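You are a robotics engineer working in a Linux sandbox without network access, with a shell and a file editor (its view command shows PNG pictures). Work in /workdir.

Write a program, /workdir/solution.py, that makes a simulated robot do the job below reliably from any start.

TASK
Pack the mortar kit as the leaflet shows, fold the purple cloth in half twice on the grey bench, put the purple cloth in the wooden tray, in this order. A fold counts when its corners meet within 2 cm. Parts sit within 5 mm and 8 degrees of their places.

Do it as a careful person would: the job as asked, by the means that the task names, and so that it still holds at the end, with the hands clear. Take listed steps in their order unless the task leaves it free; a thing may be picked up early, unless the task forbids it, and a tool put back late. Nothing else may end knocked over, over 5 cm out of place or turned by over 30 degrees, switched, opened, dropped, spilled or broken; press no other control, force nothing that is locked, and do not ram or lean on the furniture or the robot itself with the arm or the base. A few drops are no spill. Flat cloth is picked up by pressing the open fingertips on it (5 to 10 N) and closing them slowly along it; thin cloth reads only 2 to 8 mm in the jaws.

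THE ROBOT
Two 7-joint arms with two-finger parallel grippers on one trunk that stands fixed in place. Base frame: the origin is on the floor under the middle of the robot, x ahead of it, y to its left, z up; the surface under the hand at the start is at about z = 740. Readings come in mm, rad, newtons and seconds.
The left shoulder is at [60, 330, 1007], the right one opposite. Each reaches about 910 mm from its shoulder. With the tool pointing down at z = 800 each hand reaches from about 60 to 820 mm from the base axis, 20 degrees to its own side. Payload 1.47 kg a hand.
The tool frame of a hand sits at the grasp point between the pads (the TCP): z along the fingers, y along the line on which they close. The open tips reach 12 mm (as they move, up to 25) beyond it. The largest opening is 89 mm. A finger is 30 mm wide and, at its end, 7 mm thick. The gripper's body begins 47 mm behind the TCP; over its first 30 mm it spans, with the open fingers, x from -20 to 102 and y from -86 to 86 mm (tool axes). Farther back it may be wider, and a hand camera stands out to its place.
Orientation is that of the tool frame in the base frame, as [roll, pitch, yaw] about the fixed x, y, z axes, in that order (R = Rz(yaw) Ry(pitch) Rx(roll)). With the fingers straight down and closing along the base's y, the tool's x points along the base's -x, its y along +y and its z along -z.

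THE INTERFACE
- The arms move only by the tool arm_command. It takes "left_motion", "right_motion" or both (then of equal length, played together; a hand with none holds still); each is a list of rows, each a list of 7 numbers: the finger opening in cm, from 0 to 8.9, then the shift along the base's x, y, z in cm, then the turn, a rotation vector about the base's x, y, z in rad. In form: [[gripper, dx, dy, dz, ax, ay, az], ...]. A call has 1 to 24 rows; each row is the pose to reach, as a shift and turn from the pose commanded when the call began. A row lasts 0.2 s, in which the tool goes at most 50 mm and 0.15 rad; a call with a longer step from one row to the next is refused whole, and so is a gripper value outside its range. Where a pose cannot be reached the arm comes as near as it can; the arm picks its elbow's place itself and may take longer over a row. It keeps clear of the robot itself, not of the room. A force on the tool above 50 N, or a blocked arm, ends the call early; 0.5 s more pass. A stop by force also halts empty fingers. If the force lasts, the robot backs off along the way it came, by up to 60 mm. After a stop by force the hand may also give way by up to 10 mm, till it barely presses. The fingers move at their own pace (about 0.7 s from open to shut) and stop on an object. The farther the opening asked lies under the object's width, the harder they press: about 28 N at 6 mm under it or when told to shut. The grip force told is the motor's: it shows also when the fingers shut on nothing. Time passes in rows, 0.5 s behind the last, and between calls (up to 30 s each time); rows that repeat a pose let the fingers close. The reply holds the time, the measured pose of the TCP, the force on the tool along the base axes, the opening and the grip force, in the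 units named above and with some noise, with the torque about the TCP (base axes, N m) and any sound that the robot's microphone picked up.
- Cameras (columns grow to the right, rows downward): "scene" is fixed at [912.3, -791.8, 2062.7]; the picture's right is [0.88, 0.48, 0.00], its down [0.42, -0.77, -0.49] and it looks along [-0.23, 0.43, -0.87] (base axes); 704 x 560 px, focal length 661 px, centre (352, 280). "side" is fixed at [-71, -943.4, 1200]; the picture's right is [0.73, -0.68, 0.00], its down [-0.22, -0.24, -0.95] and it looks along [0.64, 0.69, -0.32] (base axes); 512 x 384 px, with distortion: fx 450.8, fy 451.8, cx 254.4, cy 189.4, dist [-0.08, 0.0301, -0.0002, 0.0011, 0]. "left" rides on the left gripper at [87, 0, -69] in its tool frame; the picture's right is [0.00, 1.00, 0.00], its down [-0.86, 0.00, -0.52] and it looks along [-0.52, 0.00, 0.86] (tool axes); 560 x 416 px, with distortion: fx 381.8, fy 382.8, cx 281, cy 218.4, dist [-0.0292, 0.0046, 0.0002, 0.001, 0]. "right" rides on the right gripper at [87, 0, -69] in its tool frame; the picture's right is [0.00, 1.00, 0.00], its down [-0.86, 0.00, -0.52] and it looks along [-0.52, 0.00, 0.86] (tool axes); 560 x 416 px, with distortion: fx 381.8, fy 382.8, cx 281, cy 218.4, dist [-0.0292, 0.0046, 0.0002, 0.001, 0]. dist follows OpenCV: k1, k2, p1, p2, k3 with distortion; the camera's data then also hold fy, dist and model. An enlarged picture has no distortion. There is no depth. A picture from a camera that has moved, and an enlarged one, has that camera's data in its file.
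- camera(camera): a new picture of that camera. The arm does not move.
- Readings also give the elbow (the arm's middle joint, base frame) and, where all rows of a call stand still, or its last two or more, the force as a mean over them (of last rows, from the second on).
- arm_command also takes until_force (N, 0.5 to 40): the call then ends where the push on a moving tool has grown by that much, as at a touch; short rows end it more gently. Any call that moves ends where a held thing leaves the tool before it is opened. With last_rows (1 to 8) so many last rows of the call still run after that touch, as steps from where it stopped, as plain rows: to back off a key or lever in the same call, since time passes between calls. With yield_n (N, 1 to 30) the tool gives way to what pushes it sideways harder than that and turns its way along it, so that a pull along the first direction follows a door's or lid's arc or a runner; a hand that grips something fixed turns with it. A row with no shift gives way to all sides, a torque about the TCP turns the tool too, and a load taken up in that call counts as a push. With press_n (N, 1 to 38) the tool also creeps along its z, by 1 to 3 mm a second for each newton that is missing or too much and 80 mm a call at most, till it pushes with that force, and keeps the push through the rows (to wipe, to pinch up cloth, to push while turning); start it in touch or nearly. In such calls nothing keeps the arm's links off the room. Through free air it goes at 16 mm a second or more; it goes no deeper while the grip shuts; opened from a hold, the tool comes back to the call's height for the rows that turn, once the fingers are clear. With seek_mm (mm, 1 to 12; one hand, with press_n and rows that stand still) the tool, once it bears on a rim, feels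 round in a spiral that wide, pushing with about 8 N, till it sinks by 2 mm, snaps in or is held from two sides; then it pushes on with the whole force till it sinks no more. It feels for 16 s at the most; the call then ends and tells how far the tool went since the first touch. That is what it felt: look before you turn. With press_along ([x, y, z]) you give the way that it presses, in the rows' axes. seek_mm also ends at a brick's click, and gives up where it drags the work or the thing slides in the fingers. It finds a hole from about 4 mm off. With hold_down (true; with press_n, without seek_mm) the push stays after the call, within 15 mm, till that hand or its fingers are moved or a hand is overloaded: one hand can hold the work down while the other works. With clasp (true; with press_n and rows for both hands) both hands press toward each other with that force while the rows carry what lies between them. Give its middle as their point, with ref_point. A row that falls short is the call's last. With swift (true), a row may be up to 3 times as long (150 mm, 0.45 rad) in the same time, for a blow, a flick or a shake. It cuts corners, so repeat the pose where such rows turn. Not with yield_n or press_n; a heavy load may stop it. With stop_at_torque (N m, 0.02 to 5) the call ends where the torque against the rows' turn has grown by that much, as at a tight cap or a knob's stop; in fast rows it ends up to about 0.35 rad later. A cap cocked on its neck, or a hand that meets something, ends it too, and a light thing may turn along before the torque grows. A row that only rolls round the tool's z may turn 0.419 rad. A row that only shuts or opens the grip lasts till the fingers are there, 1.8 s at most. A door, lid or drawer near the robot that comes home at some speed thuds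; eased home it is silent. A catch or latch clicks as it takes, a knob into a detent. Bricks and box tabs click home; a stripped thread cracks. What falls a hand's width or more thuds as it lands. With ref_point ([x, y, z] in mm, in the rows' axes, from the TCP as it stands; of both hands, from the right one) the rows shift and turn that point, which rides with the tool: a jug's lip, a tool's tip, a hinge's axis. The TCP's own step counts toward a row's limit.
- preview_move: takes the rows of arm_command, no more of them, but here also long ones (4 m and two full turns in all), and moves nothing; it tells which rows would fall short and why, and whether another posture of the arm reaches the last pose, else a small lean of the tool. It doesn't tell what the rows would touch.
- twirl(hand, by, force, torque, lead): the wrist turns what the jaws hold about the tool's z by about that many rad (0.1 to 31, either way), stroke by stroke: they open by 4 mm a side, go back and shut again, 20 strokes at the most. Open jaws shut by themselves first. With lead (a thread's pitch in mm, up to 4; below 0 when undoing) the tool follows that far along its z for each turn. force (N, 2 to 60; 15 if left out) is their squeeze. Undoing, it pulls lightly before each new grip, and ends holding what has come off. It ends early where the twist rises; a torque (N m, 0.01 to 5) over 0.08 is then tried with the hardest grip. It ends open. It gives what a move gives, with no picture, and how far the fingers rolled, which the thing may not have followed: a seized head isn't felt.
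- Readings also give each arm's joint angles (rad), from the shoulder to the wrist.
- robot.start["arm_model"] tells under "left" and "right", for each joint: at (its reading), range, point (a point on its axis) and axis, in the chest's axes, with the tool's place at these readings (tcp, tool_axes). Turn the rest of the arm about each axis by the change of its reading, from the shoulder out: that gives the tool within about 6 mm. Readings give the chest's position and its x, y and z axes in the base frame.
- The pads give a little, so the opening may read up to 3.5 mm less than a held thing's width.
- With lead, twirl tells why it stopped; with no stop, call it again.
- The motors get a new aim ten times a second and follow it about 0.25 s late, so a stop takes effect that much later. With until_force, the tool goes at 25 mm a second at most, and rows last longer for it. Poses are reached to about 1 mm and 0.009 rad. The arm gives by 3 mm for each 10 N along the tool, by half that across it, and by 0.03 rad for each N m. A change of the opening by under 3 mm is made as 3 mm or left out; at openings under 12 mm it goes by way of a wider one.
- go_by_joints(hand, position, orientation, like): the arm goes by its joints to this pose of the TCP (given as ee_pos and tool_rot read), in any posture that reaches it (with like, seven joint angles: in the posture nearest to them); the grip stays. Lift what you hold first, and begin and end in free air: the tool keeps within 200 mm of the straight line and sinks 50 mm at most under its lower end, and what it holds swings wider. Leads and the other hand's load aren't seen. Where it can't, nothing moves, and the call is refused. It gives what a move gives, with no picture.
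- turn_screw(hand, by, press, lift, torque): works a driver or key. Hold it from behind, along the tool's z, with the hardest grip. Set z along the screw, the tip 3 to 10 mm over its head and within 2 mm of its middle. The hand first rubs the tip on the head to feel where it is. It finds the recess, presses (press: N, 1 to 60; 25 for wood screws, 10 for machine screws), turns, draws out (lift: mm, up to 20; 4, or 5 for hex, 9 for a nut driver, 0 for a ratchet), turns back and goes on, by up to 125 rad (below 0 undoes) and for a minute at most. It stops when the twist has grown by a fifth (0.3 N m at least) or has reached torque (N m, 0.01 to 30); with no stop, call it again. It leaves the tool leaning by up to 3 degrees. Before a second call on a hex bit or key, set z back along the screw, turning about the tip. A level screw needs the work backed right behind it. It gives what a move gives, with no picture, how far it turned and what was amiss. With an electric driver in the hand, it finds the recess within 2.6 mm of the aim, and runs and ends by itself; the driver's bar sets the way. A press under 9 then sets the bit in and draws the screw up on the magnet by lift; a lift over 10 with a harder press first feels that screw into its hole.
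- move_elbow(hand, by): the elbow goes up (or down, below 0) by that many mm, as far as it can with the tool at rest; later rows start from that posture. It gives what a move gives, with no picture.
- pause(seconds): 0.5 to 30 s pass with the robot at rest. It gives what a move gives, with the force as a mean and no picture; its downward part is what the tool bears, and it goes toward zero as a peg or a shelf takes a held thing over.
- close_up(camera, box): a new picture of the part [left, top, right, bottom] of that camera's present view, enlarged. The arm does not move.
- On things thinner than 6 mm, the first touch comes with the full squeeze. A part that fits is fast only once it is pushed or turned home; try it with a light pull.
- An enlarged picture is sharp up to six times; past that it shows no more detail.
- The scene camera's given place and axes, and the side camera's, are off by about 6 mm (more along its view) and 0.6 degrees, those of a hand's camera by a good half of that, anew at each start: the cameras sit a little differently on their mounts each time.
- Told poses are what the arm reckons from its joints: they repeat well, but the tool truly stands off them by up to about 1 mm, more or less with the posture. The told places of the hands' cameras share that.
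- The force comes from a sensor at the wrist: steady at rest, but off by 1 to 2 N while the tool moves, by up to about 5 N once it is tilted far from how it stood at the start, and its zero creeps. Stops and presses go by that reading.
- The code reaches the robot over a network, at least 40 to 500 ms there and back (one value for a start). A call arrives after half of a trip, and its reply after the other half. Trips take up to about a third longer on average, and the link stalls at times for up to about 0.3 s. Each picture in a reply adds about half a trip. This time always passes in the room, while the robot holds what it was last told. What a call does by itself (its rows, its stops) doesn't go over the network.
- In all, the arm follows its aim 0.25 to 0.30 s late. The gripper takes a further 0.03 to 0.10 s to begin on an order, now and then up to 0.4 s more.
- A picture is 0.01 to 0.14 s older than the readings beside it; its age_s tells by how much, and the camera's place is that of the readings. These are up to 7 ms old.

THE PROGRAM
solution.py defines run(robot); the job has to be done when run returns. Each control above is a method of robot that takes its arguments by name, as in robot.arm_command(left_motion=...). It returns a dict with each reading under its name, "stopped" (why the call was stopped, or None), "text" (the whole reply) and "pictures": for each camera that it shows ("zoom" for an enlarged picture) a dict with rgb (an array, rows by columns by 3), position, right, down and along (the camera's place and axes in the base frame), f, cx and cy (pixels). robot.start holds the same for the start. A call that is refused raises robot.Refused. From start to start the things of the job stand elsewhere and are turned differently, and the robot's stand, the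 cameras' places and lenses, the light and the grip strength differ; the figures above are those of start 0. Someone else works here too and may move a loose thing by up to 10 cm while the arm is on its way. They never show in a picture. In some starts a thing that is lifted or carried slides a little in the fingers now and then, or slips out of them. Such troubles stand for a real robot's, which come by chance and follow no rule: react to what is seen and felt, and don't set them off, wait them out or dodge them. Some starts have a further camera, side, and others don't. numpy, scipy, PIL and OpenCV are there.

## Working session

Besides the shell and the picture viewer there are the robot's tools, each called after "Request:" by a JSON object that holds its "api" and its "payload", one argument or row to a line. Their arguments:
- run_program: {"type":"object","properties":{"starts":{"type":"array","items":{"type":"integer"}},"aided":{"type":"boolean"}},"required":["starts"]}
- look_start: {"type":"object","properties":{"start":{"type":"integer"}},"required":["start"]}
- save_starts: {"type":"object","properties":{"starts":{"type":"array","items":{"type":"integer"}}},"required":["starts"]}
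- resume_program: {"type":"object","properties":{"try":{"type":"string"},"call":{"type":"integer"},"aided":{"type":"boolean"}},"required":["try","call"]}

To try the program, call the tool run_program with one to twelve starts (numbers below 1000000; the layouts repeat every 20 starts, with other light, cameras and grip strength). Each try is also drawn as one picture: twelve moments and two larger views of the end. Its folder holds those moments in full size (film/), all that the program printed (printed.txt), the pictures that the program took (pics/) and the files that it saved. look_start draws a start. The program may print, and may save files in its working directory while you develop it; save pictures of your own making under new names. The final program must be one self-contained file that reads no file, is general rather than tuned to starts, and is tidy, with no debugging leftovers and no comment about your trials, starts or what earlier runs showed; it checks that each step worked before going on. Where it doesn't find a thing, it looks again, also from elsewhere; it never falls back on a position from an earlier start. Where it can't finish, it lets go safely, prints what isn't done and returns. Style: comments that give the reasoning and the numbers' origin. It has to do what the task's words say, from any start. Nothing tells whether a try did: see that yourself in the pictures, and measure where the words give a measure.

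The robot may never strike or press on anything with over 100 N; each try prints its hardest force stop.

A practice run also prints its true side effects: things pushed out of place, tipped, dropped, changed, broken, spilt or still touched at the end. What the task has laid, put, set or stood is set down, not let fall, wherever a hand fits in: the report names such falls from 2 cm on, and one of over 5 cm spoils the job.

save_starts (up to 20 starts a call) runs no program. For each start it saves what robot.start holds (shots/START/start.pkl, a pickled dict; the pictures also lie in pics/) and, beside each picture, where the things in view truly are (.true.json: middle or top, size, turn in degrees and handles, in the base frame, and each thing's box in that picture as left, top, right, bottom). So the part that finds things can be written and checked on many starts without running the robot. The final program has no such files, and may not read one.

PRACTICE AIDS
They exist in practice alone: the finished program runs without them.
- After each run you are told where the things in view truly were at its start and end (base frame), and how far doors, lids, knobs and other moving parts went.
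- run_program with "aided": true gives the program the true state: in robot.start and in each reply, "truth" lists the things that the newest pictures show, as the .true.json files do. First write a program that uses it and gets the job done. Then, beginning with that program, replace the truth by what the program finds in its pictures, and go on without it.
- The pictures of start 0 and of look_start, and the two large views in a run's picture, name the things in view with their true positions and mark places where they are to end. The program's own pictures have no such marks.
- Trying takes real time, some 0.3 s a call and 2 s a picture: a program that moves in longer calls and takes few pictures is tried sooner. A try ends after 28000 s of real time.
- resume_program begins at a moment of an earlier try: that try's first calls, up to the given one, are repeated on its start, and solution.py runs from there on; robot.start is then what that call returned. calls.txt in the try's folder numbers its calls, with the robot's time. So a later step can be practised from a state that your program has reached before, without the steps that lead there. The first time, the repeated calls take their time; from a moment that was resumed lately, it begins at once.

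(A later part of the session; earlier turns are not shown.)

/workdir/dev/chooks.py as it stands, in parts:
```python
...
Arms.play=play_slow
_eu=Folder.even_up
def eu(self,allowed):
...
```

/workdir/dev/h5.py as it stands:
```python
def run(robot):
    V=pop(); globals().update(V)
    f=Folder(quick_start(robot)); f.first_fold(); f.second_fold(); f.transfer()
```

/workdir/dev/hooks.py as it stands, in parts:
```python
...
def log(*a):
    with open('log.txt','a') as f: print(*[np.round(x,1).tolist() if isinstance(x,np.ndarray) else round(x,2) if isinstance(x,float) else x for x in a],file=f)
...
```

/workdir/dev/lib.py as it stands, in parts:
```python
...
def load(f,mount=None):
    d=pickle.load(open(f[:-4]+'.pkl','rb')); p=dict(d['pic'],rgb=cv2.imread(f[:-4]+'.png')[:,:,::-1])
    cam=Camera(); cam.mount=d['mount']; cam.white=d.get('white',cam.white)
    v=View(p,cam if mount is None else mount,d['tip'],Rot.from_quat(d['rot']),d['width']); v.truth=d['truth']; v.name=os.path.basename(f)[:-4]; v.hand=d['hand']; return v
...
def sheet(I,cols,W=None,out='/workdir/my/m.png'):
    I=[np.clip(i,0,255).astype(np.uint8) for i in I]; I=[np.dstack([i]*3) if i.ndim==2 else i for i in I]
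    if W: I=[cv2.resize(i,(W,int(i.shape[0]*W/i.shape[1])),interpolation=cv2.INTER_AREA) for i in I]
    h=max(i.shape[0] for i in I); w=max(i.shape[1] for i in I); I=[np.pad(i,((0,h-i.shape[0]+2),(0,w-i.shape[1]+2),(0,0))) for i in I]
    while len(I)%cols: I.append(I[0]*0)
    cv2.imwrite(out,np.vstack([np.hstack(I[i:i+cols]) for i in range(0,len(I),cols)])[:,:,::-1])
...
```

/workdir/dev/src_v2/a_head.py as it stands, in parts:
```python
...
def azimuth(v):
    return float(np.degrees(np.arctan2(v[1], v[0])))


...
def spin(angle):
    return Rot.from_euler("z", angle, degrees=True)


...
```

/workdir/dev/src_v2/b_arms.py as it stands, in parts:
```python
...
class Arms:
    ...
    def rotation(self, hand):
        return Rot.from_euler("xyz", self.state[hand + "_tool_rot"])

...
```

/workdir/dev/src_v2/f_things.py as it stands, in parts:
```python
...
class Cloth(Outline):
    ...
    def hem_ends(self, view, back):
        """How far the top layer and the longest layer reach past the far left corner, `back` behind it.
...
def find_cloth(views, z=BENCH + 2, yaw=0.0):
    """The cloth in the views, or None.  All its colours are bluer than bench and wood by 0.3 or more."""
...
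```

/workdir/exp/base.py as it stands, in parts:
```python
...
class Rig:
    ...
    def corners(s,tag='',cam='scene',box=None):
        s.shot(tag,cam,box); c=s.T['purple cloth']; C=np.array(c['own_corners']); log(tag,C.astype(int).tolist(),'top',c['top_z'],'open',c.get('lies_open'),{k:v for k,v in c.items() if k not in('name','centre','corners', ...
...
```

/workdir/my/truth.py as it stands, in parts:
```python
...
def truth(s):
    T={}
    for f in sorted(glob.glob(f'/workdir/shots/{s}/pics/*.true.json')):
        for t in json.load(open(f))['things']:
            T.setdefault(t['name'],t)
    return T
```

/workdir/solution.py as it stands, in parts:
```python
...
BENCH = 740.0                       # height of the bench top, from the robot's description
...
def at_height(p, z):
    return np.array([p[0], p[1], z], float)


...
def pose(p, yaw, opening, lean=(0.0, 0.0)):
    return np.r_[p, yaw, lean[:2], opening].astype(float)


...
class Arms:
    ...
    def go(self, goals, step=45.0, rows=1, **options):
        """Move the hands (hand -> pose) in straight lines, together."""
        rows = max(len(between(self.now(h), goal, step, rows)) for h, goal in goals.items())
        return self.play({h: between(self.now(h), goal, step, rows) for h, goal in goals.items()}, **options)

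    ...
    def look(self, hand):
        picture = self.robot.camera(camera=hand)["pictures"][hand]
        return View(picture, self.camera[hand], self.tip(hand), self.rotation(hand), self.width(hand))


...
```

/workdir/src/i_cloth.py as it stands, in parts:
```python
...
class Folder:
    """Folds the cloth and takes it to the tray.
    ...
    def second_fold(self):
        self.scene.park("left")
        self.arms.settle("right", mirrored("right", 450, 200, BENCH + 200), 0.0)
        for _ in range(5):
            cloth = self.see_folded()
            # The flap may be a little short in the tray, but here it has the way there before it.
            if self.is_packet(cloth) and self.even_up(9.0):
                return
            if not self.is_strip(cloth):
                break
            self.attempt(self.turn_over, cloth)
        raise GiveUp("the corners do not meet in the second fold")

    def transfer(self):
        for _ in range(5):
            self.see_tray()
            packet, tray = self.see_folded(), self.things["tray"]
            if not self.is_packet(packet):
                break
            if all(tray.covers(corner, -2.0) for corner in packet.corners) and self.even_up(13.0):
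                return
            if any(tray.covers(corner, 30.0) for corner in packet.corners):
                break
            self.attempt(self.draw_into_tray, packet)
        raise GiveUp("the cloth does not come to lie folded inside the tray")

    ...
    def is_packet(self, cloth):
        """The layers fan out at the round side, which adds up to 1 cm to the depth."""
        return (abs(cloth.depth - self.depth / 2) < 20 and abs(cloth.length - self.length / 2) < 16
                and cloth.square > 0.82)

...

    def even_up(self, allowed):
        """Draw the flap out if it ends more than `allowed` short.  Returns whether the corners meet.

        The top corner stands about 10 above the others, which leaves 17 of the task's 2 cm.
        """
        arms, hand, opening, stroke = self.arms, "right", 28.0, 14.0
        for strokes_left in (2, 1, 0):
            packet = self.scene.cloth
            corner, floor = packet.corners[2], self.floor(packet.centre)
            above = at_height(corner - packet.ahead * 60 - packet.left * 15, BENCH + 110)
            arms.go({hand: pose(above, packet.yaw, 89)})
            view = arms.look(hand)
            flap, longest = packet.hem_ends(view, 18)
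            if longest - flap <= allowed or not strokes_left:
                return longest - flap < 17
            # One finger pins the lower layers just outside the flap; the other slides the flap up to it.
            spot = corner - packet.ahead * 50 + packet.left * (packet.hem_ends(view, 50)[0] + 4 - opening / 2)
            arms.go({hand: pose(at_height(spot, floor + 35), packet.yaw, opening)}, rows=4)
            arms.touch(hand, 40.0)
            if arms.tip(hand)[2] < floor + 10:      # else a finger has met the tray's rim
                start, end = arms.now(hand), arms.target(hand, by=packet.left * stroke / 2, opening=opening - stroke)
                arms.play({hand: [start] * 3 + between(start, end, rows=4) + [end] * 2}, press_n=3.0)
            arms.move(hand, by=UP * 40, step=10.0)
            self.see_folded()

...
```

Request:
{"api": "run_program", "payload": {
  "starts": [107,57,61,44,103,55,112,113,114,116,118,119],
  "aided": true
}}

```text
start 107: the program ran to its end; ended at 226 s after 123 calls; force stops 1, the hardest at 50 N; side effects: none; picture: runs/076_start107/film.png
truly, at the start (base frame, mm): brass mortar middle [309.0, 228.0, 762.0], turned 92.0 degrees; cup sieve middle [442.0, 260.0, 754.0], turned 84.0 degrees; knobbed cover middle [431.0, 102.0, 754.0], turned -87.0 degrees; brass pestle middle [436.0, 386.0, 751.0], turned 132.0 degrees; small brush middle [330.0, 129.0, 747.0], turned 37.0 degrees; powder scoop middle [330.0, -78.0, 748.0], turned 135.0 degrees; purple cloth middle [565.0, -119.0, 741.0], its own corners [[407.0, -295.0, 741.0], [689.0, -313.0, 741.0], [717.0, 50.0, 741.0], [434.0, 67.0, 741.0]], 100% lying open; grey bench top [620.0, -100.0, 740.0], turned -90.0 degrees; wipe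 tray top [501.0, -491.0, 745.0], turned -64.0 degrees; kit board middle [587.0, 228.0, 754.0], turned -90.0 degrees
truly, at the end (base frame, mm): brass mortar middle [309.0, 228.0, 762.0], turned 92.0 degrees; cup sieve middle [440.0, 259.0, 754.0], turned 86.0 degrees; knobbed cover middle [590.0, 208.0, 782.0], turned -118.0 degrees; brass pestle middle [436.0, 386.0, 751.0], turned 132.0 degrees; small brush middle [463.0, 294.0, 766.0], turned -51.0 degrees; powder scoop middle [528.0, 208.0, 776.0], turned 90.0 degrees; purple cloth middle [503.0, -489.0, 750.0], its own corners [[526.0, -385.0, 756.0], [525.0, -383.0, 752.0], [527.0, -380.0, 748.0], [528.0, -385.0, 746.0]], 28% lying open; grey bench top [620.0, -100.0, 740.0], turned -90.0 degrees; wipe tray top [501.0, -491.0, 745.0], turned -64.0 degrees; wooden tray middle [501.0, -491.0, 755.0], turned -64.0 degrees; kit board middle [587.0, 228.0, 754.0], turned -90.0 degrees

start 57: the program ran to its end; ended at 270 s after 132 calls; force stops 0; side effects: none; picture: runs/076_start57/film.png
truly, at the start (base frame, mm): brass mortar middle [390.0, 412.0, 762.0], turned 37.0 degrees; cup sieve middle [493.0, 412.0, 754.0], turned 82.0 degrees; knobbed cover middle [485.0, 306.0, 754.0], turned 95.0 degrees; brass pestle middle [371.0, 556.0, 751.0], turned -144.0 degrees; small brush middle [385.0, 299.0, 747.0], turned -51.0 degrees; powder scoop middle [411.0, 108.0, 748.0], turned 49.0 degrees; purple cloth middle [636.0, 29.0, 741.0], its own corners [[483.0, -152.0, 741.0], [766.0, -161.0, 741.0], [783.0, 202.0, 741.0], [499.0, 210.0, 741.0]], 100% lying open; grey bench top [670.0, 50.0, 740.0], turned -90.0 degrees; wipe tray top [673.0, -351.0, 745.0], turned -74.0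 degrees; kit board middle [637.0, 378.0, 754.0], turned -90.0 degrees; wooden tray middle [673.0, -351.0, 755.0], turned -74.0 degrees
truly, at the end (base frame, mm): brass mortar middle [390.0, 412.0, 762.0], turned 37.0 degrees; cup sieve middle [493.0, 412.0, 754.0], turned 82.0 degrees; knobbed cover middle [633.0, 364.0, 781.0], turned 65.0 degrees; brass pestle middle [371.0, 556.0, 751.0], turned -144.0 degrees; small brush middle [453.0, 333.0, 747.0], turned -92.0 degrees; powder scoop middle [578.0, 357.0, 776.0], turned -90.0 degrees; purple cloth middle [663.0, -341.0, 750.0], its own corners [[696.0, -240.0, 757.0], [694.0, -244.0, 751.0], [691.0, -235.0, 755.0], [689.0, -236.0, 746.0]], 28% lying open; grey bench top [670.0, 50.0, 740.0], turned -90.0 degrees; wipe tray top [673.0, -351.0, 745.0], turned -74.0 degrees; wooden tray middle [673.0, -351.0, 755.0], turned -74.0 degrees; kit board middle [637.0, 378.0, 754.0], turned -90.0 degrees

start 61: the program ran to its end; ended at 253 s after 123 calls; force stops 0; side effects: none; picture: runs/076_start61/film.png
truly, at the start (base frame, mm): brass mortar middle [526.0, 528.0, 762.0], turned -14.0 degrees; cup sieve middle [450.0, 276.0, 754.0], turned 8.0 degrees; knobbed cover middle [378.0, 105.0, 754.0], turned 73.0 degrees; brass pestle middle [371.0, 436.0, 751.0], turned -60.0 degrees; small brush middle [315.0, 214.0, 747.0], turned 116.0 degrees; powder scoop middle [346.0, -62.0, 748.0], turned -166.0 degrees; purple cloth middle [565.0, -69.0, 741.0], its own corners [[407.0, -245.0, 741.0], [689.0, -263.0, 741.0], [717.0, 100.0, 741.0], [434.0, 117.0, 741.0]], 100% lying open; grey bench top [620.0, -50.0, 740.0], turned -90.0 degrees; wipe tray top [612.0, -449.0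, 745.0], turned -116.0 degrees; kit board middle [587.0, 278.0, 754.0], turned -90.0 degrees; wooden tray middle [612.0, -449.0, 755.0], turned -116.0 degrees
truly, at the end (base frame, mm): brass mortar middle [526.0, 528.0, 762.0], turned -14.0 degrees; cup sieve middle [450.0, 275.0, 754.0], turned 8.0 degrees; knobbed cover middle [586.0, 265.0, 781.0], turned 42.0 degrees; brass pestle middle [371.0, 436.0, 751.0], turned -60.0 degrees; small brush middle [469.0, 325.0, 763.0], turned 107.0 degrees; powder scoop middle [527.0, 257.0, 776.0], turned 90.0 degrees; purple cloth middle [609.0, -449.0, 750.0], its own corners [[708.0, -403.0, 757.0], [704.0, -398.0, 752.0], [710.0, -400.0, 748.0], [706.0, -405.0, 746.0]], 28% lying open; grey bench top [620.0, -50.0, 740.0], turned -90.0 degrees; wipe tray top [612.0, -450.0, 745.0], turned -116.0 degrees; wooden tray middle [612.0, -450.0, 755.0], turned -116.0 degrees; kit board middle [587.0, 278.0, 754.0], turned -90.0 degrees

start 44: the program ran to its end; ended at 245 s after 124 calls; force stops 1, the hardest at 50 N; side effects: none; picture: runs/076_start44/film.png
truly, at the start (base frame, mm): brass mortar middle [533.0, 458.0, 762.0], turned 109.0 degrees; cup sieve middle [337.0, 235.0, 754.0], turned -91.0 degrees; knobbed cover middle [378.0, 127.0, 754.0], turned -105.0 degrees; brass pestle middle [368.0, 399.0, 751.0], turned 16.0 degrees; small brush middle [279.0, 122.0, 747.0], turned 77.0 degrees; powder scoop middle [337.0, -7.0, 748.0], turned 92.0 degrees; purple cloth middle [531.0, -132.0, 741.0], its own corners [[360.0, -297.0, 741.0], [640.0, -333.0, 741.0], [694.0, 25.0, 741.0], [413.0, 63.0, 741.0]], 100% lying open; grey bench top [570.0, -100.0, 740.0], turned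 -90.0 degrees; wipe tray top [475.0, -450.0, 745.0], turned -80.0 degrees; kit board middle [537.0, 228.0, 754.0], turned -90.0 degrees; kit leaflet middle [798.0, 249.0, 873.0], turned -86.0 degrees; wooden tray middle [475.0, -450.0, 755.0], turned -80.0 degrees
truly, at the end (base frame, mm): brass mortar middle [533.0, 458.0, 762.0], turned 109.0 degrees; cup sieve middle [337.0, 235.0, 754.0], turned -91.0 degrees; knobbed cover middle [531.0, 210.0, 781.0], turned -143.0 degrees; brass pestle middle [368.0, 399.0, 751.0], turned 16.0 degrees; small brush middle [287.0, 119.0, 747.0], turned 78.0 degrees; powder scoop middle [477.0, 208.0, 776.0], turned 90.0 degrees; purple cloth middle [478.0, -447.0, 750.0], its own corners [[532.0, -352.0, 757.0], [530.0, -353.0, 751.0], [534.0, -351.0, 748.0], [533.0, -357.0, 746.0]], 27% lying open; grey bench top [570.0, -100.0, 740.0], turned -90.0 degrees; wipe tray top [474.0, -449.0, 745.0], turned -80.0 degrees; wooden tray middle [474.0, -449.0, 755.0], turned -80.0 degrees; kit board middle [537.0, 228.0, 754.0], turned -90.0 degrees

start 103: the program ran to its end; ended at 265 s after 123 calls; force stops 1, the hardest at 50 N; side effects: none; picture: runs/076_start103/film.png
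truly, at the start (base frame, mm): brass mortar middle [375.0, 322.0, 762.0], turned 92.0 degrees; cup sieve middle [344.0, 179.0, 754.0], turned 82.0 degrees; knobbed cover middle [440.0, 198.0, 754.0], turned 95.0 degrees; brass pestle middle [414.0, 492.0, 751.0], turned 23.0 degrees; small brush middle [299.0, 288.0, 747.0], turned -96.0 degrees; powder scoop middle [352.0, -54.0, 748.0], turned 166.0 degrees; purple cloth middle [565.0, -69.0, 741.0], its own corners [[406.0, -246.0, 741.0], [689.0, -263.0, 741.0], [717.0, 99.0, 741.0], [434.0, 117.0, 741.0]], 100% lying open; grey bench top [620.0, -50.0, 740.0], turned -90.0 degrees; wipe tray top [592.0, -436.0, 745.0], turned -105.0 degrees; kit board middle [587.0, 278.0, 754.0], turned -90.0 degrees; wooden tray middle [592.0, -436.0, 755.0], turned -105.0 degrees
truly, at the end (base frame, mm): brass mortar middle [375.0, 322.0, 762.0], turned 92.0 degrees; cup sieve middle [644.0, 258.0, 779.0], turned 57.0 degrees; knobbed cover middle [440.0, 197.0, 754.0], turned 95.0 degrees; brass pestle middle [414.0, 492.0, 751.0], turned 23.0 degrees; small brush middle [299.0, 288.0, 747.0], turned -96.0 degrees; powder scoop middle [527.0, 259.0, 776.0], turned 90.0 degrees; purple cloth middle [590.0, -434.0, 750.0], its own corners [[675.0, -361.0, 757.0], [672.0, -363.0, 750.0], [674.0, -365.0, 748.0], [672.0, -372.0, 746.0]], 26% lying open; grey bench top [620.0, -50.0, 740.0], turned -90.0 degrees; wipe tray top [592.0, -436.0, 745.0], turned -105.0 degrees; wooden tray middle [592.0, -436.0, 755.0], turned -105.0 degrees; kit board middle [587.0, 278.0, 754.0], turned -90.0 degrees

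start 55: the program ran to its end; ended at 244 s after 132 calls; force stops 0; side effects: none; picture: runs/076_start55/film.png
truly, at the start (base frame, mm): brass mortar middle [337.0, 468.0, 762.0], turned -6.0 degrees; cup sieve middle [515.0, 455.0, 754.0], turned 116.0 degrees; knobbed cover middle [415.0, 151.0, 754.0], turned 178.0 degrees; brass pestle middle [416.0, 332.0, 751.0], turned 128.0 degrees; small brush middle [305.0, 149.0, 747.0], turned 94.0 degrees; powder scoop middle [379.0, 33.0, 748.0], turned 115.0 degrees; purple cloth middle [564.0, -79.0, 741.0], its own corners [[404.0, -253.0, 741.0], [685.0, -274.0, 741.0], [718.0, 88.0, 741.0], [435.0, 108.0, 741.0]], 100% lying open; grey bench top [620.0, -50.0, 740.0], turned -90.0 degrees; wipe tray top [545.0, -453.0, 745.0], turned -119.0 degrees; kit board middle [587.0, 278.0, 754.0], turned -90.0 degrees; wooden tray middle [545.0, -453.0, 755.0], turned -119.0 degrees
truly, at the end (base frame, mm): brass mortar middle [337.0, 468.0, 762.0], turned -6.0 degrees; cup sieve middle [515.0, 455.0, 754.0], turned 116.0 degrees; knobbed cover middle [584.0, 267.0, 781.0], turned 149.0 degrees; brass pestle middle [416.0, 332.0, 751.0], turned 128.0 degrees; small brush middle [368.0, 264.0, 747.0], turned 78.0 degrees; powder scoop middle [527.0, 260.0, 776.0], turned 90.0 degrees; purple cloth middle [546.0, -444.0, 750.0], its own corners [[647.0, -403.0, 758.0], [639.0, -398.0, 750.0], [647.0, -396.0, 748.0], [643.0, -398.0, 746.0]], 28% lying open; grey bench top [620.0, -50.0, 740.0], turned -90.0 degrees; wipe tray top [545.0, -453.0, 745.0], turned -119.0 degrees; wooden tray middle [545.0, -453.0, 755.0], turned -119.0 degrees; kit board middle [587.0, 278.0, 754.0],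 turned -90.0 degrees

start 112: the program ran to its end; ended at 285 s after 133 calls; force stops 1, the hardest at 50 N; side effects: none; picture: runs/076_start112/film.png
truly, at the start (base frame, mm): brass mortar middle [585.0, 513.0, 762.0], turned 56.0 degrees; cup sieve middle [554.0, 341.0, 754.0], turned 91.0 degrees; knobbed cover middle [540.0, 223.0, 754.0], turned 62.0 degrees; brass pestle middle [431.0, 375.0, 751.0], turned -65.0 degrees; small brush middle [423.0, 216.0, 747.0], turned 9.0 degrees; powder scoop middle [458.0, 86.0, 748.0], turned -91.0 degrees; purple cloth middle [676.0, -19.0, 741.0], its own corners [[524.0, -201.0, 741.0], [807.0, -208.0, 741.0], [822.0, 155.0, 741.0], [539.0, 162.0, 741.0]], 100% lying open; grey bench top [720.0, 0.0, 740.0], turned -90.0 degrees; wipe tray top [681.0, -400.0, 745.0], turned -93.0 degrees; kit board middle [687.0, 328.0, 754.0], turned -90.0 degrees
truly, at the end (base frame, mm): brass mortar middle [585.0, 513.0, 762.0], turned 56.0 degrees; cup sieve middle [554.0, 341.0, 754.0], turned 91.0 degrees; knobbed cover middle [541.0, 223.0, 754.0], turned 62.0 degrees; brass pestle middle [431.0, 375.0, 751.0], turned -65.0 degrees; small brush middle [505.0, 291.0, 747.0], turned -89.0 degrees; powder scoop middle [626.0, 308.0, 775.0], turned -90.0 degrees; purple cloth middle [674.0, -389.0, 750.0], its own corners [[740.0, -304.0, 758.0], [733.0, -305.0, 751.0], [733.0, -297.0, 759.0], [732.0, -297.0, 746.0]], 28% lying open; grey bench top [720.0, 0.0, 740.0], turned -90.0 degrees; wipe tray top [681.0, -400.0, 745.0], turned -93.0 degrees; wooden tray middle [681.0, -400.0, 755.0], turned -93.0 degrees; kit board middle [687.0, 328.0, 754.0], turned -90.0 degrees

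start 113: the program ran to its end; ended at 257 s after 124 calls; force stops 1, the hardest at 50 N; side effects: none; picture: runs/076_start113/film.png
truly, at the start (base frame, mm): brass mortar middle [377.0, 415.0, 762.0], turned 178.0 degrees; cup sieve middle [390.0, 298.0, 754.0], turned 89.0 degrees; knobbed cover middle [388.0, 495.0, 754.0], turned 169.0 degrees; brass pestle middle [250.0, 411.0, 751.0], turned 95.0 degrees; small brush middle [314.0, 242.0, 747.0], turned -103.0 degrees; powder scoop middle [241.0, 251.0, 748.0], turned -79.0 degrees; purple cloth middle [517.0, 7.0, 741.0], its own corners [[343.0, -155.0, 741.0], [623.0, -197.0, 741.0], [682.0, 162.0, 741.0], [402.0, 203.0, 741.0]], 100% lying open; grey bench top [570.0, 0.0, 740.0], turned -90.0 degrees; wipe tray top [551.0, -394.0, 745.0], turned -105.0 degrees; kit board middle [537.0, 328.0, 754.0], turned -90.0 degrees
truly, at the end (base frame, mm): brass mortar middle [377.0, 415.0, 762.0], turned 178.0 degrees; cup sieve middle [594.0, 308.0, 779.0], turned 59.0 degrees; knobbed cover middle [388.0, 495.0, 754.0], turned 169.0 degrees; brass pestle middle [250.0, 411.0, 751.0], turned 95.0 degrees; small brush middle [335.0, 234.0, 747.0], turned -94.0 degrees; powder scoop middle [476.0, 308.0, 777.0], turned -89.0 degrees; purple cloth middle [546.0, -393.0, 750.0], its own corners [[632.0, -329.0, 756.0], [628.0, -322.0, 751.0], [630.0, -322.0, 748.0], [628.0, -327.0, 746.0]], 27% lying open; grey bench top [570.0, 0.0, 740.0], turned -90.0 degrees; wipe tray top [551.0, -394.0, 745.0], turned -105.0 degrees; wooden tray middle [551.0, -394.0, 755.0], turned -105.0 degrees; kit board middle [537.0, 328.0, 754.0], turned -90.0 degrees

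start 114: the program ran to its end; ended at 222 s after 123 calls; force stops 0; side effects: none; picture: runs/076_start114/film.png
truly, at the start (base frame, mm): brass mortar middle [638.0, 470.0, 762.0], turned 99.0 degrees; cup sieve middle [415.0, 199.0, 754.0], turned -25.0 degrees; knobbed cover middle [399.0, 486.0, 754.0], turned -56.0 degrees; brass pestle middle [493.0, 373.0, 751.0], turned 80.0 degrees; small brush middle [528.0, 205.0, 747.0], turned 165.0 degrees; powder scoop middle [429.0, -18.0, 748.0], turned 137.0 degrees; purple cloth middle [665.0, -69.0, 741.0], its own corners [[506.0, -246.0, 741.0], [789.0, -263.0, 741.0], [817.0, 99.0, 741.0], [534.0, 117.0, 741.0]], 100% lying open; grey bench top [720.0, -50.0, 740.0], turned -90.0 degrees; wipe tray top [718.0, -461.0, 745.0], turned -103.0 degrees; kit board middle [687.0, 278.0, 754.0], turned -90.0 degrees
truly, at the end (base frame, mm): brass mortar middle [638.0, 470.0, 762.0], turned 99.0 degrees; cup sieve middle [746.0, 257.0, 782.0], turned -56.0 degrees; knobbed cover middle [399.0, 486.0, 754.0], turned -56.0 degrees; brass pestle middle [493.0, 373.0, 751.0], turned 80.0 degrees; small brush middle [676.0, 257.0, 775.0], turned 73.0 degrees; powder scoop middle [623.0, 259.0, 776.0], turned 90.0 degrees; purple cloth middle [727.0, -460.0, 750.0], its own corners [[814.0, -395.0, 758.0], [808.0, -389.0, 752.0], [812.0, -388.0, 748.0], [810.0, -393.0, 746.0]], 27% lying open; grey bench top [720.0, -50.0, 740.0], turned -90.0 degrees; wipe tray top [718.0, -461.0, 745.0], turned -103.0 degrees; wooden tray middle [718.0, -461.0, 755.0], turned -103.0 degrees; kit board middle [687.0, 277.0, 754.0], turned -90.0 degrees

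start 116: the program ran to its end; ended at 237 s after 118 calls; force stops 0; side effects: none; picture: runs/076_start116/film.png
truly, at the start (base frame, mm): brass mortar middle [457.0, 472.0, 762.0], turned -68.0 degrees; cup sieve middle [437.0, 280.0, 754.0], turned 90.0 degrees; knobbed cover middle [346.0, 174.0, 754.0], turned 167.0 degrees; brass pestle middle [378.0, 336.0, 751.0], turned 83.0 degrees; small brush middle [292.0, 335.0, 747.0], turned 119.0 degrees; powder scoop middle [369.0, 0.0, 748.0], turned -2.0 degrees; purple cloth middle [579.0, -48.0, 741.0], its own corners [[411.0, -216.0, 741.0], [692.0, -247.0, 741.0], [738.0, 113.0, 741.0], [456.0, 144.0, 741.0]], 100% lying open; grey bench top [620.0, -50.0, 740.0], turned -90.0 degrees; wipe tray top [618.0, -420.0, 745.0], turned -104.0 degrees; kit board middle [587.0, 278.0, 754.0], turned -90.0 degrees
truly, at the end (base frame, mm): brass mortar middle [457.0, 472.0, 762.0], turned -68.0 degrees; cup sieve middle [437.0, 280.0, 754.0], turned 90.0 degrees; knobbed cover middle [585.0, 266.0, 781.0], turned 136.0 degrees; brass pestle middle [378.0, 336.0, 751.0], turned 83.0 degrees; small brush middle [292.0, 335.0, 747.0], turned 119.0 degrees; powder scoop middle [527.0, 259.0, 776.0], turned -90.0 degrees; purple cloth middle [616.0, -419.0, 750.0], its own corners [[702.0, -355.0, 759.0], [698.0, -347.0, 752.0], [701.0, -348.0, 748.0], [699.0, -353.0, 746.0]], 27% lying open; grey bench top [620.0, -50.0, 740.0], turned -90.0 degrees; wipe tray top [618.0, -420.0, 745.0], turned -104.0 degrees; wooden tray middle [618.0, -420.0, 755.0], turned -104.0 degrees; kit board middle [587.0, 278.0, 754.0], turned -90.0 degrees; kit leaflet middle [803.0, 382.0, 873.0],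 turned -86.0 degrees

start 118: the program ran to its end; ended at 238 s after 123 calls; force stops 1, the hardest at 50 N; side effects: none; picture: runs/076_start118/film.png
truly, at the start (base frame, mm): brass mortar middle [508.0, 440.0, 762.0], turned -49.0 degrees; cup sieve middle [313.0, 455.0, 754.0], turned 15.0 degrees; knobbed cover middle [275.0, 67.0, 754.0], turned 180.0 degrees; brass pestle middle [352.0, 337.0, 751.0], turned 118.0 degrees; small brush middle [373.0, 164.0, 747.0], turned -122.0 degrees; powder scoop middle [304.0, -77.0, 748.0], turned -157.0 degrees; purple cloth middle [515.0, -119.0, 741.0], its own corners [[357.0, -295.0, 741.0], [639.0, -313.0, 741.0], [667.0, 50.0, 741.0], [384.0, 67.0, 741.0]], 100% lying open; grey bench top [570.0, -100.0, 740.0], turned -90.0 degrees; wipe tray top [411.0, -502.0, 745.0], turned -66.0 degrees; kit board middle [537.0, 228.0, 754.0], turned -90.0 degrees; kit leaflet middle [753.0, 283.0, 873.0], turned -94.0 degrees; wooden tray middle [411.0, -502.0, 755.0], turned -66.0 degrees
truly, at the end (base frame, mm): brass mortar middle [508.0, 440.0, 762.0], turned -49.0 degrees; cup sieve middle [313.0, 455.0, 754.0], turned 15.0 degrees; knobbed cover middle [535.0, 214.0, 781.0], turned 147.0 degrees; brass pestle middle [352.0, 337.0, 751.0], turned 118.0 degrees; small brush middle [469.0, 283.0, 780.0], turned 65.0 degrees; powder scoop middle [477.0, 207.0, 777.0], turned 88.0 degrees; purple cloth middle [409.0, -502.0, 750.0], its own corners [[437.0, -397.0, 757.0], [433.0, -395.0, 752.0], [435.0, -395.0, 748.0], [437.0, -402.0, 746.0]], 28% lying open; grey bench top [570.0, -100.0, 740.0], turned -90.0 degrees; wipe tray top [411.0, -502.0, 745.0], turned -66.0 degrees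; wooden tray middle [411.0, -502.0, 755.0], turned -66.0 degrees; kit board middle [537.0, 228.0, 754.0], turned -90.0 degrees; kit leaflet middle [753.0, 283.0, 873.0], turned -94.0 degrees

start 119: the program ran to its end; ended at 217 s after 123 calls; force stops 1, the hardest at 50 N; side effects: none; picture: runs/076_start119/film.png
truly, at the start (base frame, mm): brass mortar middle [446.0, 417.0, 762.0], turned 20.0 degrees; cup sieve middle [393.0, 317.0, 754.0], turned 90.0 degrees; knobbed cover middle [435.0, 240.0, 754.0], turned 85.0 degrees; brass pestle middle [363.0, 476.0, 751.0], turned -90.0 degrees; small brush middle [313.0, 196.0, 747.0], turned -64.0 degrees; powder scoop middle [342.0, -2.0, 748.0], turned -173.0 degrees; purple cloth middle [567.0, -1.0, 741.0], its own corners [[399.0, -169.0, 741.0], [680.0, -201.0, 741.0], [728.0, 159.0, 741.0], [447.0, 191.0, 741.0]], 100% lying open; grey bench top [620.0, 0.0, 740.0], turned -90.0 degrees; wipe tray top [531.0, -381.0, 745.0], turned -115.0 degrees; kit board middle [587.0, 328.0, 754.0], turned -90.0 degrees; wooden tray middle [531.0, -381.0, 755.0], turned -115.0 degrees
truly, at the end (base frame, mm): brass mortar middle [446.0, 417.0, 762.0], turned 20.0 degrees; cup sieve middle [393.0, 317.0, 754.0], turned 90.0 degrees; knobbed cover middle [586.0, 327.0, 780.0], turned 51.0 degrees; brass pestle middle [363.0, 476.0, 751.0], turned -90.0 degrees; small brush middle [456.0, 312.0, 747.0], turned -99.0 degrees; powder scoop middle [528.0, 311.0, 776.0], turned 90.0 degrees; purple cloth middle [532.0, -378.0, 750.0], its own corners [[631.0, -330.0, 758.0], [627.0, -328.0, 751.0], [630.0, -327.0, 748.0], [626.0, -332.0, 746.0]], 27% lying open; grey bench top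 [620.0, 0.0, 740.0], turned -90.0 degrees; wipe tray top [531.0, -381.0, 745.0], turned -115.0 degrees; wooden tray middle [531.0, -381.0, 755.0], turned -115.0 degrees; kit board middle [587.0, 327.0, 754.0], turned -90.0 degrees
```

```bash
cd /workdir; cat > my/cl2.sh <<'E'
#!/bin/bash
for d in /workdir/runs/$1_start*; do echo "== ${d##*start} pinch $(grep ' pinch \[[0-9.]*\]' $d/log.txt | awk '{printf "%s",$3}') near $(grep 'near exposure' $d/log.txt | awk '{printf "%s ", $3}') exp $(grep 'hem_ends 18' $d/log.txt | awk '{printf "%s ", $4}') nip $(grep ' nip ' $d/log.txt | awk '{printf "%s ", $3}') tray $(grep 'find tray' $d/log.txt | awk '{printf "%s ", $NF}')"; grep SPREAD $d/log.txt | sed -E 's/.*size ([0-9]+ [0-9]+).*SPREAD ([0-9]+ \[\[.*\]\]).*/   S\2/' | tr -d ',' | awk '{k=$1} k!=p{printf "%s", $0} {p=k}'; echo; done
E
chmod +x my/cl2.sh; my/cl2.sh 076
```

```text
== 103 pinch [7.6] near 5.0 6.5  exp -1.0 -0.5  nip 11.2  tray 0.62 0.51 
   S16 [[-2 12 10] [0 8 3] [3 4 2]]
== 107 pinch [6.8] near 11.0 14.5  exp 1.5 4.5  nip 9.9  tray 0.62 0.51 
   S12 [[-3 5 10] [-1 8 6] [2 4 2]]   S10 [[-2 1 10] [-2 3 6] [1 5 2]]
== 112 pinch [7.2] near 10.5 24.0  exp 0.0 21.0 11.0  nip 4.9  tray 0.64 0.47 
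   S13 [[0 6 11] [0 5 5] [3 5 2]]   S20 [[8 -15 11] [-1 -9 6] [-1 3 12]]   S16 [[7 -8 12] [0 -8 5] [1 0 13]]
== 113 pinch [6.4] near 8.0 9.0  exp -1.0 5.0  nip 10.2  tray 0.62 0.5 
   S14 [[-2 8 11] [0 7 3] [3 5 2]]   S11 [[4 -1 10] [-1 5 5] [1 5 2]]
== 114 pinch [6.4] near 8.0 13.0  exp -1.0 6.0  nip 10.8  tray 0.66 0.43 
   S16 [[-2 11 11] [-2 8 3] [3 5 2]]   S13 [[4 -1 12] [-3 3 6] [1 5 2]]
== 116 pinch [6.8] near 7.5 9.5  exp -1.0 4.5  nip 10.9  tray 0.63 0.51 
   S15 [[-3 8 12] [-1 6 3] [2 5 2]]   S13 [[3 -1 13] [-2 6 6] [1 5 2]]
== 118 pinch [6.8] near 5.5 4.0  exp -1.0 0.5  nip 10.1  tray 0.57 0.47 
   S16 [[-5 10 11] [-1 8 3] [3 4 2]]   S12 [[2 5 11] [-1 8 6] [1 7 2]]
== 119 pinch [6.0] near 7.0 12.0  exp -0.5 3.0  nip 10.9  tray 0.62 0.54 
   S14 [[-1 9 11] [0 7 3] [3 4 2]]   S13 [[4 4 12] [-1 4 5] [1 6 2]]
== 44 pinch [6.8] near 9.0 11.5  exp -1.0 1.5  nip 10.8  tray 0.62 0.5 
   S14 [[-2 9 11] [-2 8 4] [3 5 2]]   S12 [[0 5 11] [-3 4 5] [2 6 2]]
== 55 pinch [7.7] near 11.0 21.0  exp 1.0 14.5 7.0  nip 3.2  tray 0.61 0.51 
   S13 [[0 5 12] [-1 6 6] [3 5 2]]   S18 [[7 -10 12] [-4 -2 5] [2 5 2]]   S14 [[6 -2 12] [-4 -2 4] [3 4 2]]
== 57 pinch [6.2] near 12.5 25.5  exp 0.5 20.5 9.5  nip 5.1  tray 0.6 0.47 
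   S13 [[-1 4 12] [0 4 5] [3 5 2]]   S20 [[6 -15 12] [2 -12 6] [1 2 12]]   S14 [[5 -6 11] [2 -9 5] [2 0 9]]
== 61 pinch [7.7] near 11.0 13.0  exp -0.5 4.0  nip 11.3  tray 0.6 0.5 
   S18 [[-11 10 11] [-4 6 3] [2 5 2]]   S11 [[1 3 11] [-5 5 6] [1 6 2]]
```

```bash
cd /workdir; cat > my/expo2.py <<'E'
exec(open('dev/lib.py').read())
from multiprocessing import Pool
def one(d):
    fs=sorted(glob.glob(d+'/v*.png')); k=[i for i,f in enumerate(fs) if 'even_up' in f][0]
    v0=load([f for f in fs[:k] if f.endswith('_see.png')][-1]); v=load(fs[k]); p=find_cloth([v0],742,azimuth(v0.rotation.apply([1,0,0])))
    C=np.array(v.truth['purple cloth']['own_corners'])
    return d[5:],spin(-p.yaw).apply(C[0]-C[3]).round(),[float(np.diff(p.hem_ends(v,b))[0]) for b in (18,50,70,90,100,115)],[float(np.diff(p.hem_ends(v0,b))[0]) for b in (90,100)]
ds=sum([sorted(glob.glob(f'runs/{r}_start*')) for r in sys.argv[1:]],[])
with Pool(4) as P:
    for x in P.map(one,ds): print(*x)
E
python3 my/expo2.py 076; python3 - <<'E'
exec(open('/workdir/dev/lib.py').read())
sheet([cv2.imread(sorted(glob.glob(f'/workdir/runs/076_start{r}/v*even_up.png'))[0])[:,:,::-1] for r in (103,57,61,112)],2,W=480)
E
```

```text
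076_start103 [-2. 12. 10.] [-1.0, -0.5, 2.5, 6.5, 7.0, 8.5] [4.5, 5.0]
076_start107 [-3.  5. 10.] [1.5, 5.0, 8.0, 12.0, 13.0, 13.5] [10.0, 11.0]
076_start112 [-0.  6. 11.] [0.0, 5.0, 7.0, 11.0, 12.5, 13.0] [10.0, 10.5]
076_start113 [-2.  8. 11.] [-1.0, 1.0, 4.0, 8.0, 9.5, 10.5] [6.5, 8.0]
076_start114 [-2. 11. 11.] [-1.5, 0.5, 4.5, 8.5, 9.5, 10.5] [7.0, 8.0]
076_start116 [-3.  8. 12.] [-1.0, 0.0, 3.5, 7.5, 9.0, 10.0] [5.5, 7.5]
076_start118 [-5. 10. 11.] [-1.0, -1.5, 1.0, 6.0, 7.5, 8.0] [3.5, 5.5]
076_start119 [-1.  9. 11.] [-0.5, 1.0, 4.5, 8.0, 9.5, 9.5] [6.0, 7.0]
076_start44 [-2.  9. 11.] [-1.0, 2.0, 5.5, 10.0, 10.5, 11.5] [8.0, 9.0]
076_start55 [-0.  5. 12.] [1.0, 5.5, 8.0, 12.0, 12.5, 13.5] [9.5, 11.0]
076_start57 [-1.  4. 12.] [0.5, 6.0, 8.5, 13.0, 14.0, 14.5] [11.5, 12.5]
076_start61 [-11.  10.  11.] [-0.5, 0.0, 4.5, 10.0, 12.0, 15.0] [8.5, 10.5]
```

View /workdir/my/m.png

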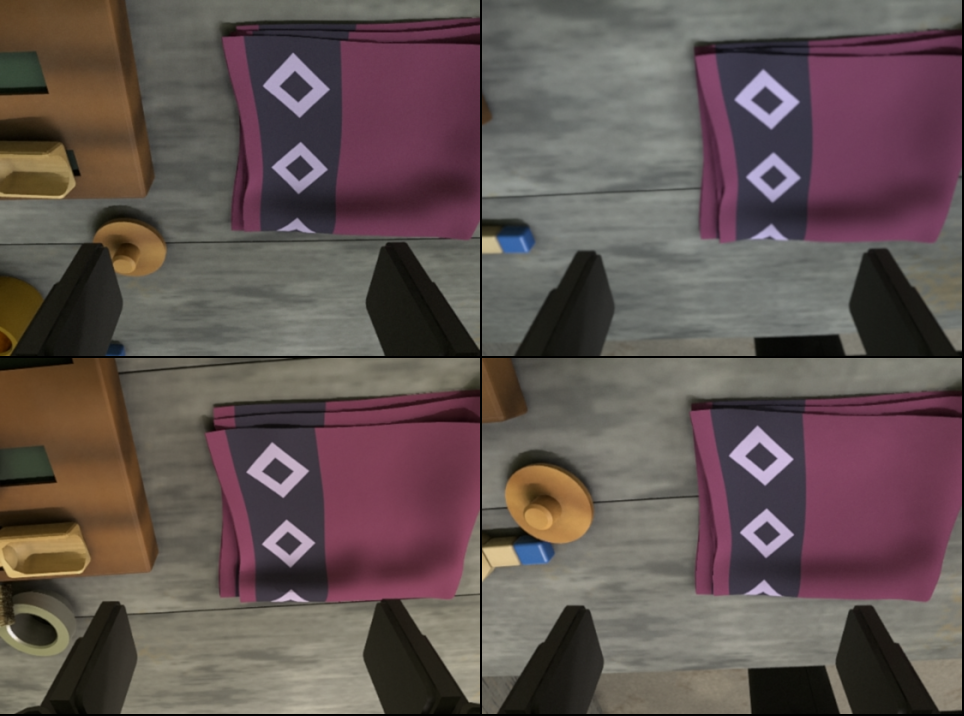

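```bash
cd /workdir && python3 - <<'E'
p='src/i_cloth.py'; s=open(p).read()
old=s[s.index("    def even_up(self, allowed):"):s.index("            arms.go({hand: pose(at_height(spot, floor + 35)")]
new='''    def even_up(self, allowed):
        """Draw the flap out where it ends too short.  Returns whether the corners meet.

        allowed: distance from the open side -> how far the lower layers may show there.
        """
        arms, hand, opening, stroke = self.arms, "right", 28.0, 14.0
        for strokes_left in (2, 1, 0):
            packet = self.scene.cloth
            corner, floor = packet.corners[2], self.floor(packet.centre)
            above = at_height(corner - packet.ahead * 60 - packet.left * 15, BENCH + 110)
            arms.go({hand: pose(above, packet.yaw, 89)})
            view = arms.look(hand)
            short = [back for back in allowed if np.ptp(packet.hem_ends(view, back)) > allowed[back]]
            if not short or not strokes_left:
                # The top corner stands about 10 above the others, which leaves 17 of the task's 2 cm.
                return np.ptp(packet.hem_ends(view, 18)) < 17
            # One finger pins the lower layers just outside the flap; the other slides the flap up to it.
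            back = max(short[0], 50)
            spot = corner - packet.ahead * back + packet.left * (packet.hem_ends(view, back)[0] + 4 - opening / 2)
'''
s=s.replace(old,new)
s=s.replace("""            # The flap may be a little short in the tray, but here it has the way there before it.
            if self.is_packet(cloth) and self.even_up(9.0):""","""            # A flap that is short here, even on its near side, slides further back on the way to the tray.
            if self.is_packet(cloth) and self.even_up({18: 9.0, 90: 10.5}):""")
s=s.replace("self.even_up(13.0)","self.even_up({18: 13.0})")
open(p,'w').write(s)
p='dev/chooks.py'; s=open(p).read()
s=s[:s.index("_eu=Folder.even_up")]
open(p,'w').write(s)
E
sed -i "s/near \$(grep 'near exposure' \$d\/log.txt | awk '{printf \"%s \", \$3}')/near \$(grep 'hem_ends 90' \$d\/log.txt | awk '{printf \"%s \", \$4}')/" my/cl2.sh; grep -c 'hem_ends 90' my/cl2.sh
cat src/*.py dev/hooks.py dev/chooks.py dev/cloth_only.py dev/h5.py > solution.py
```

```text
1
```

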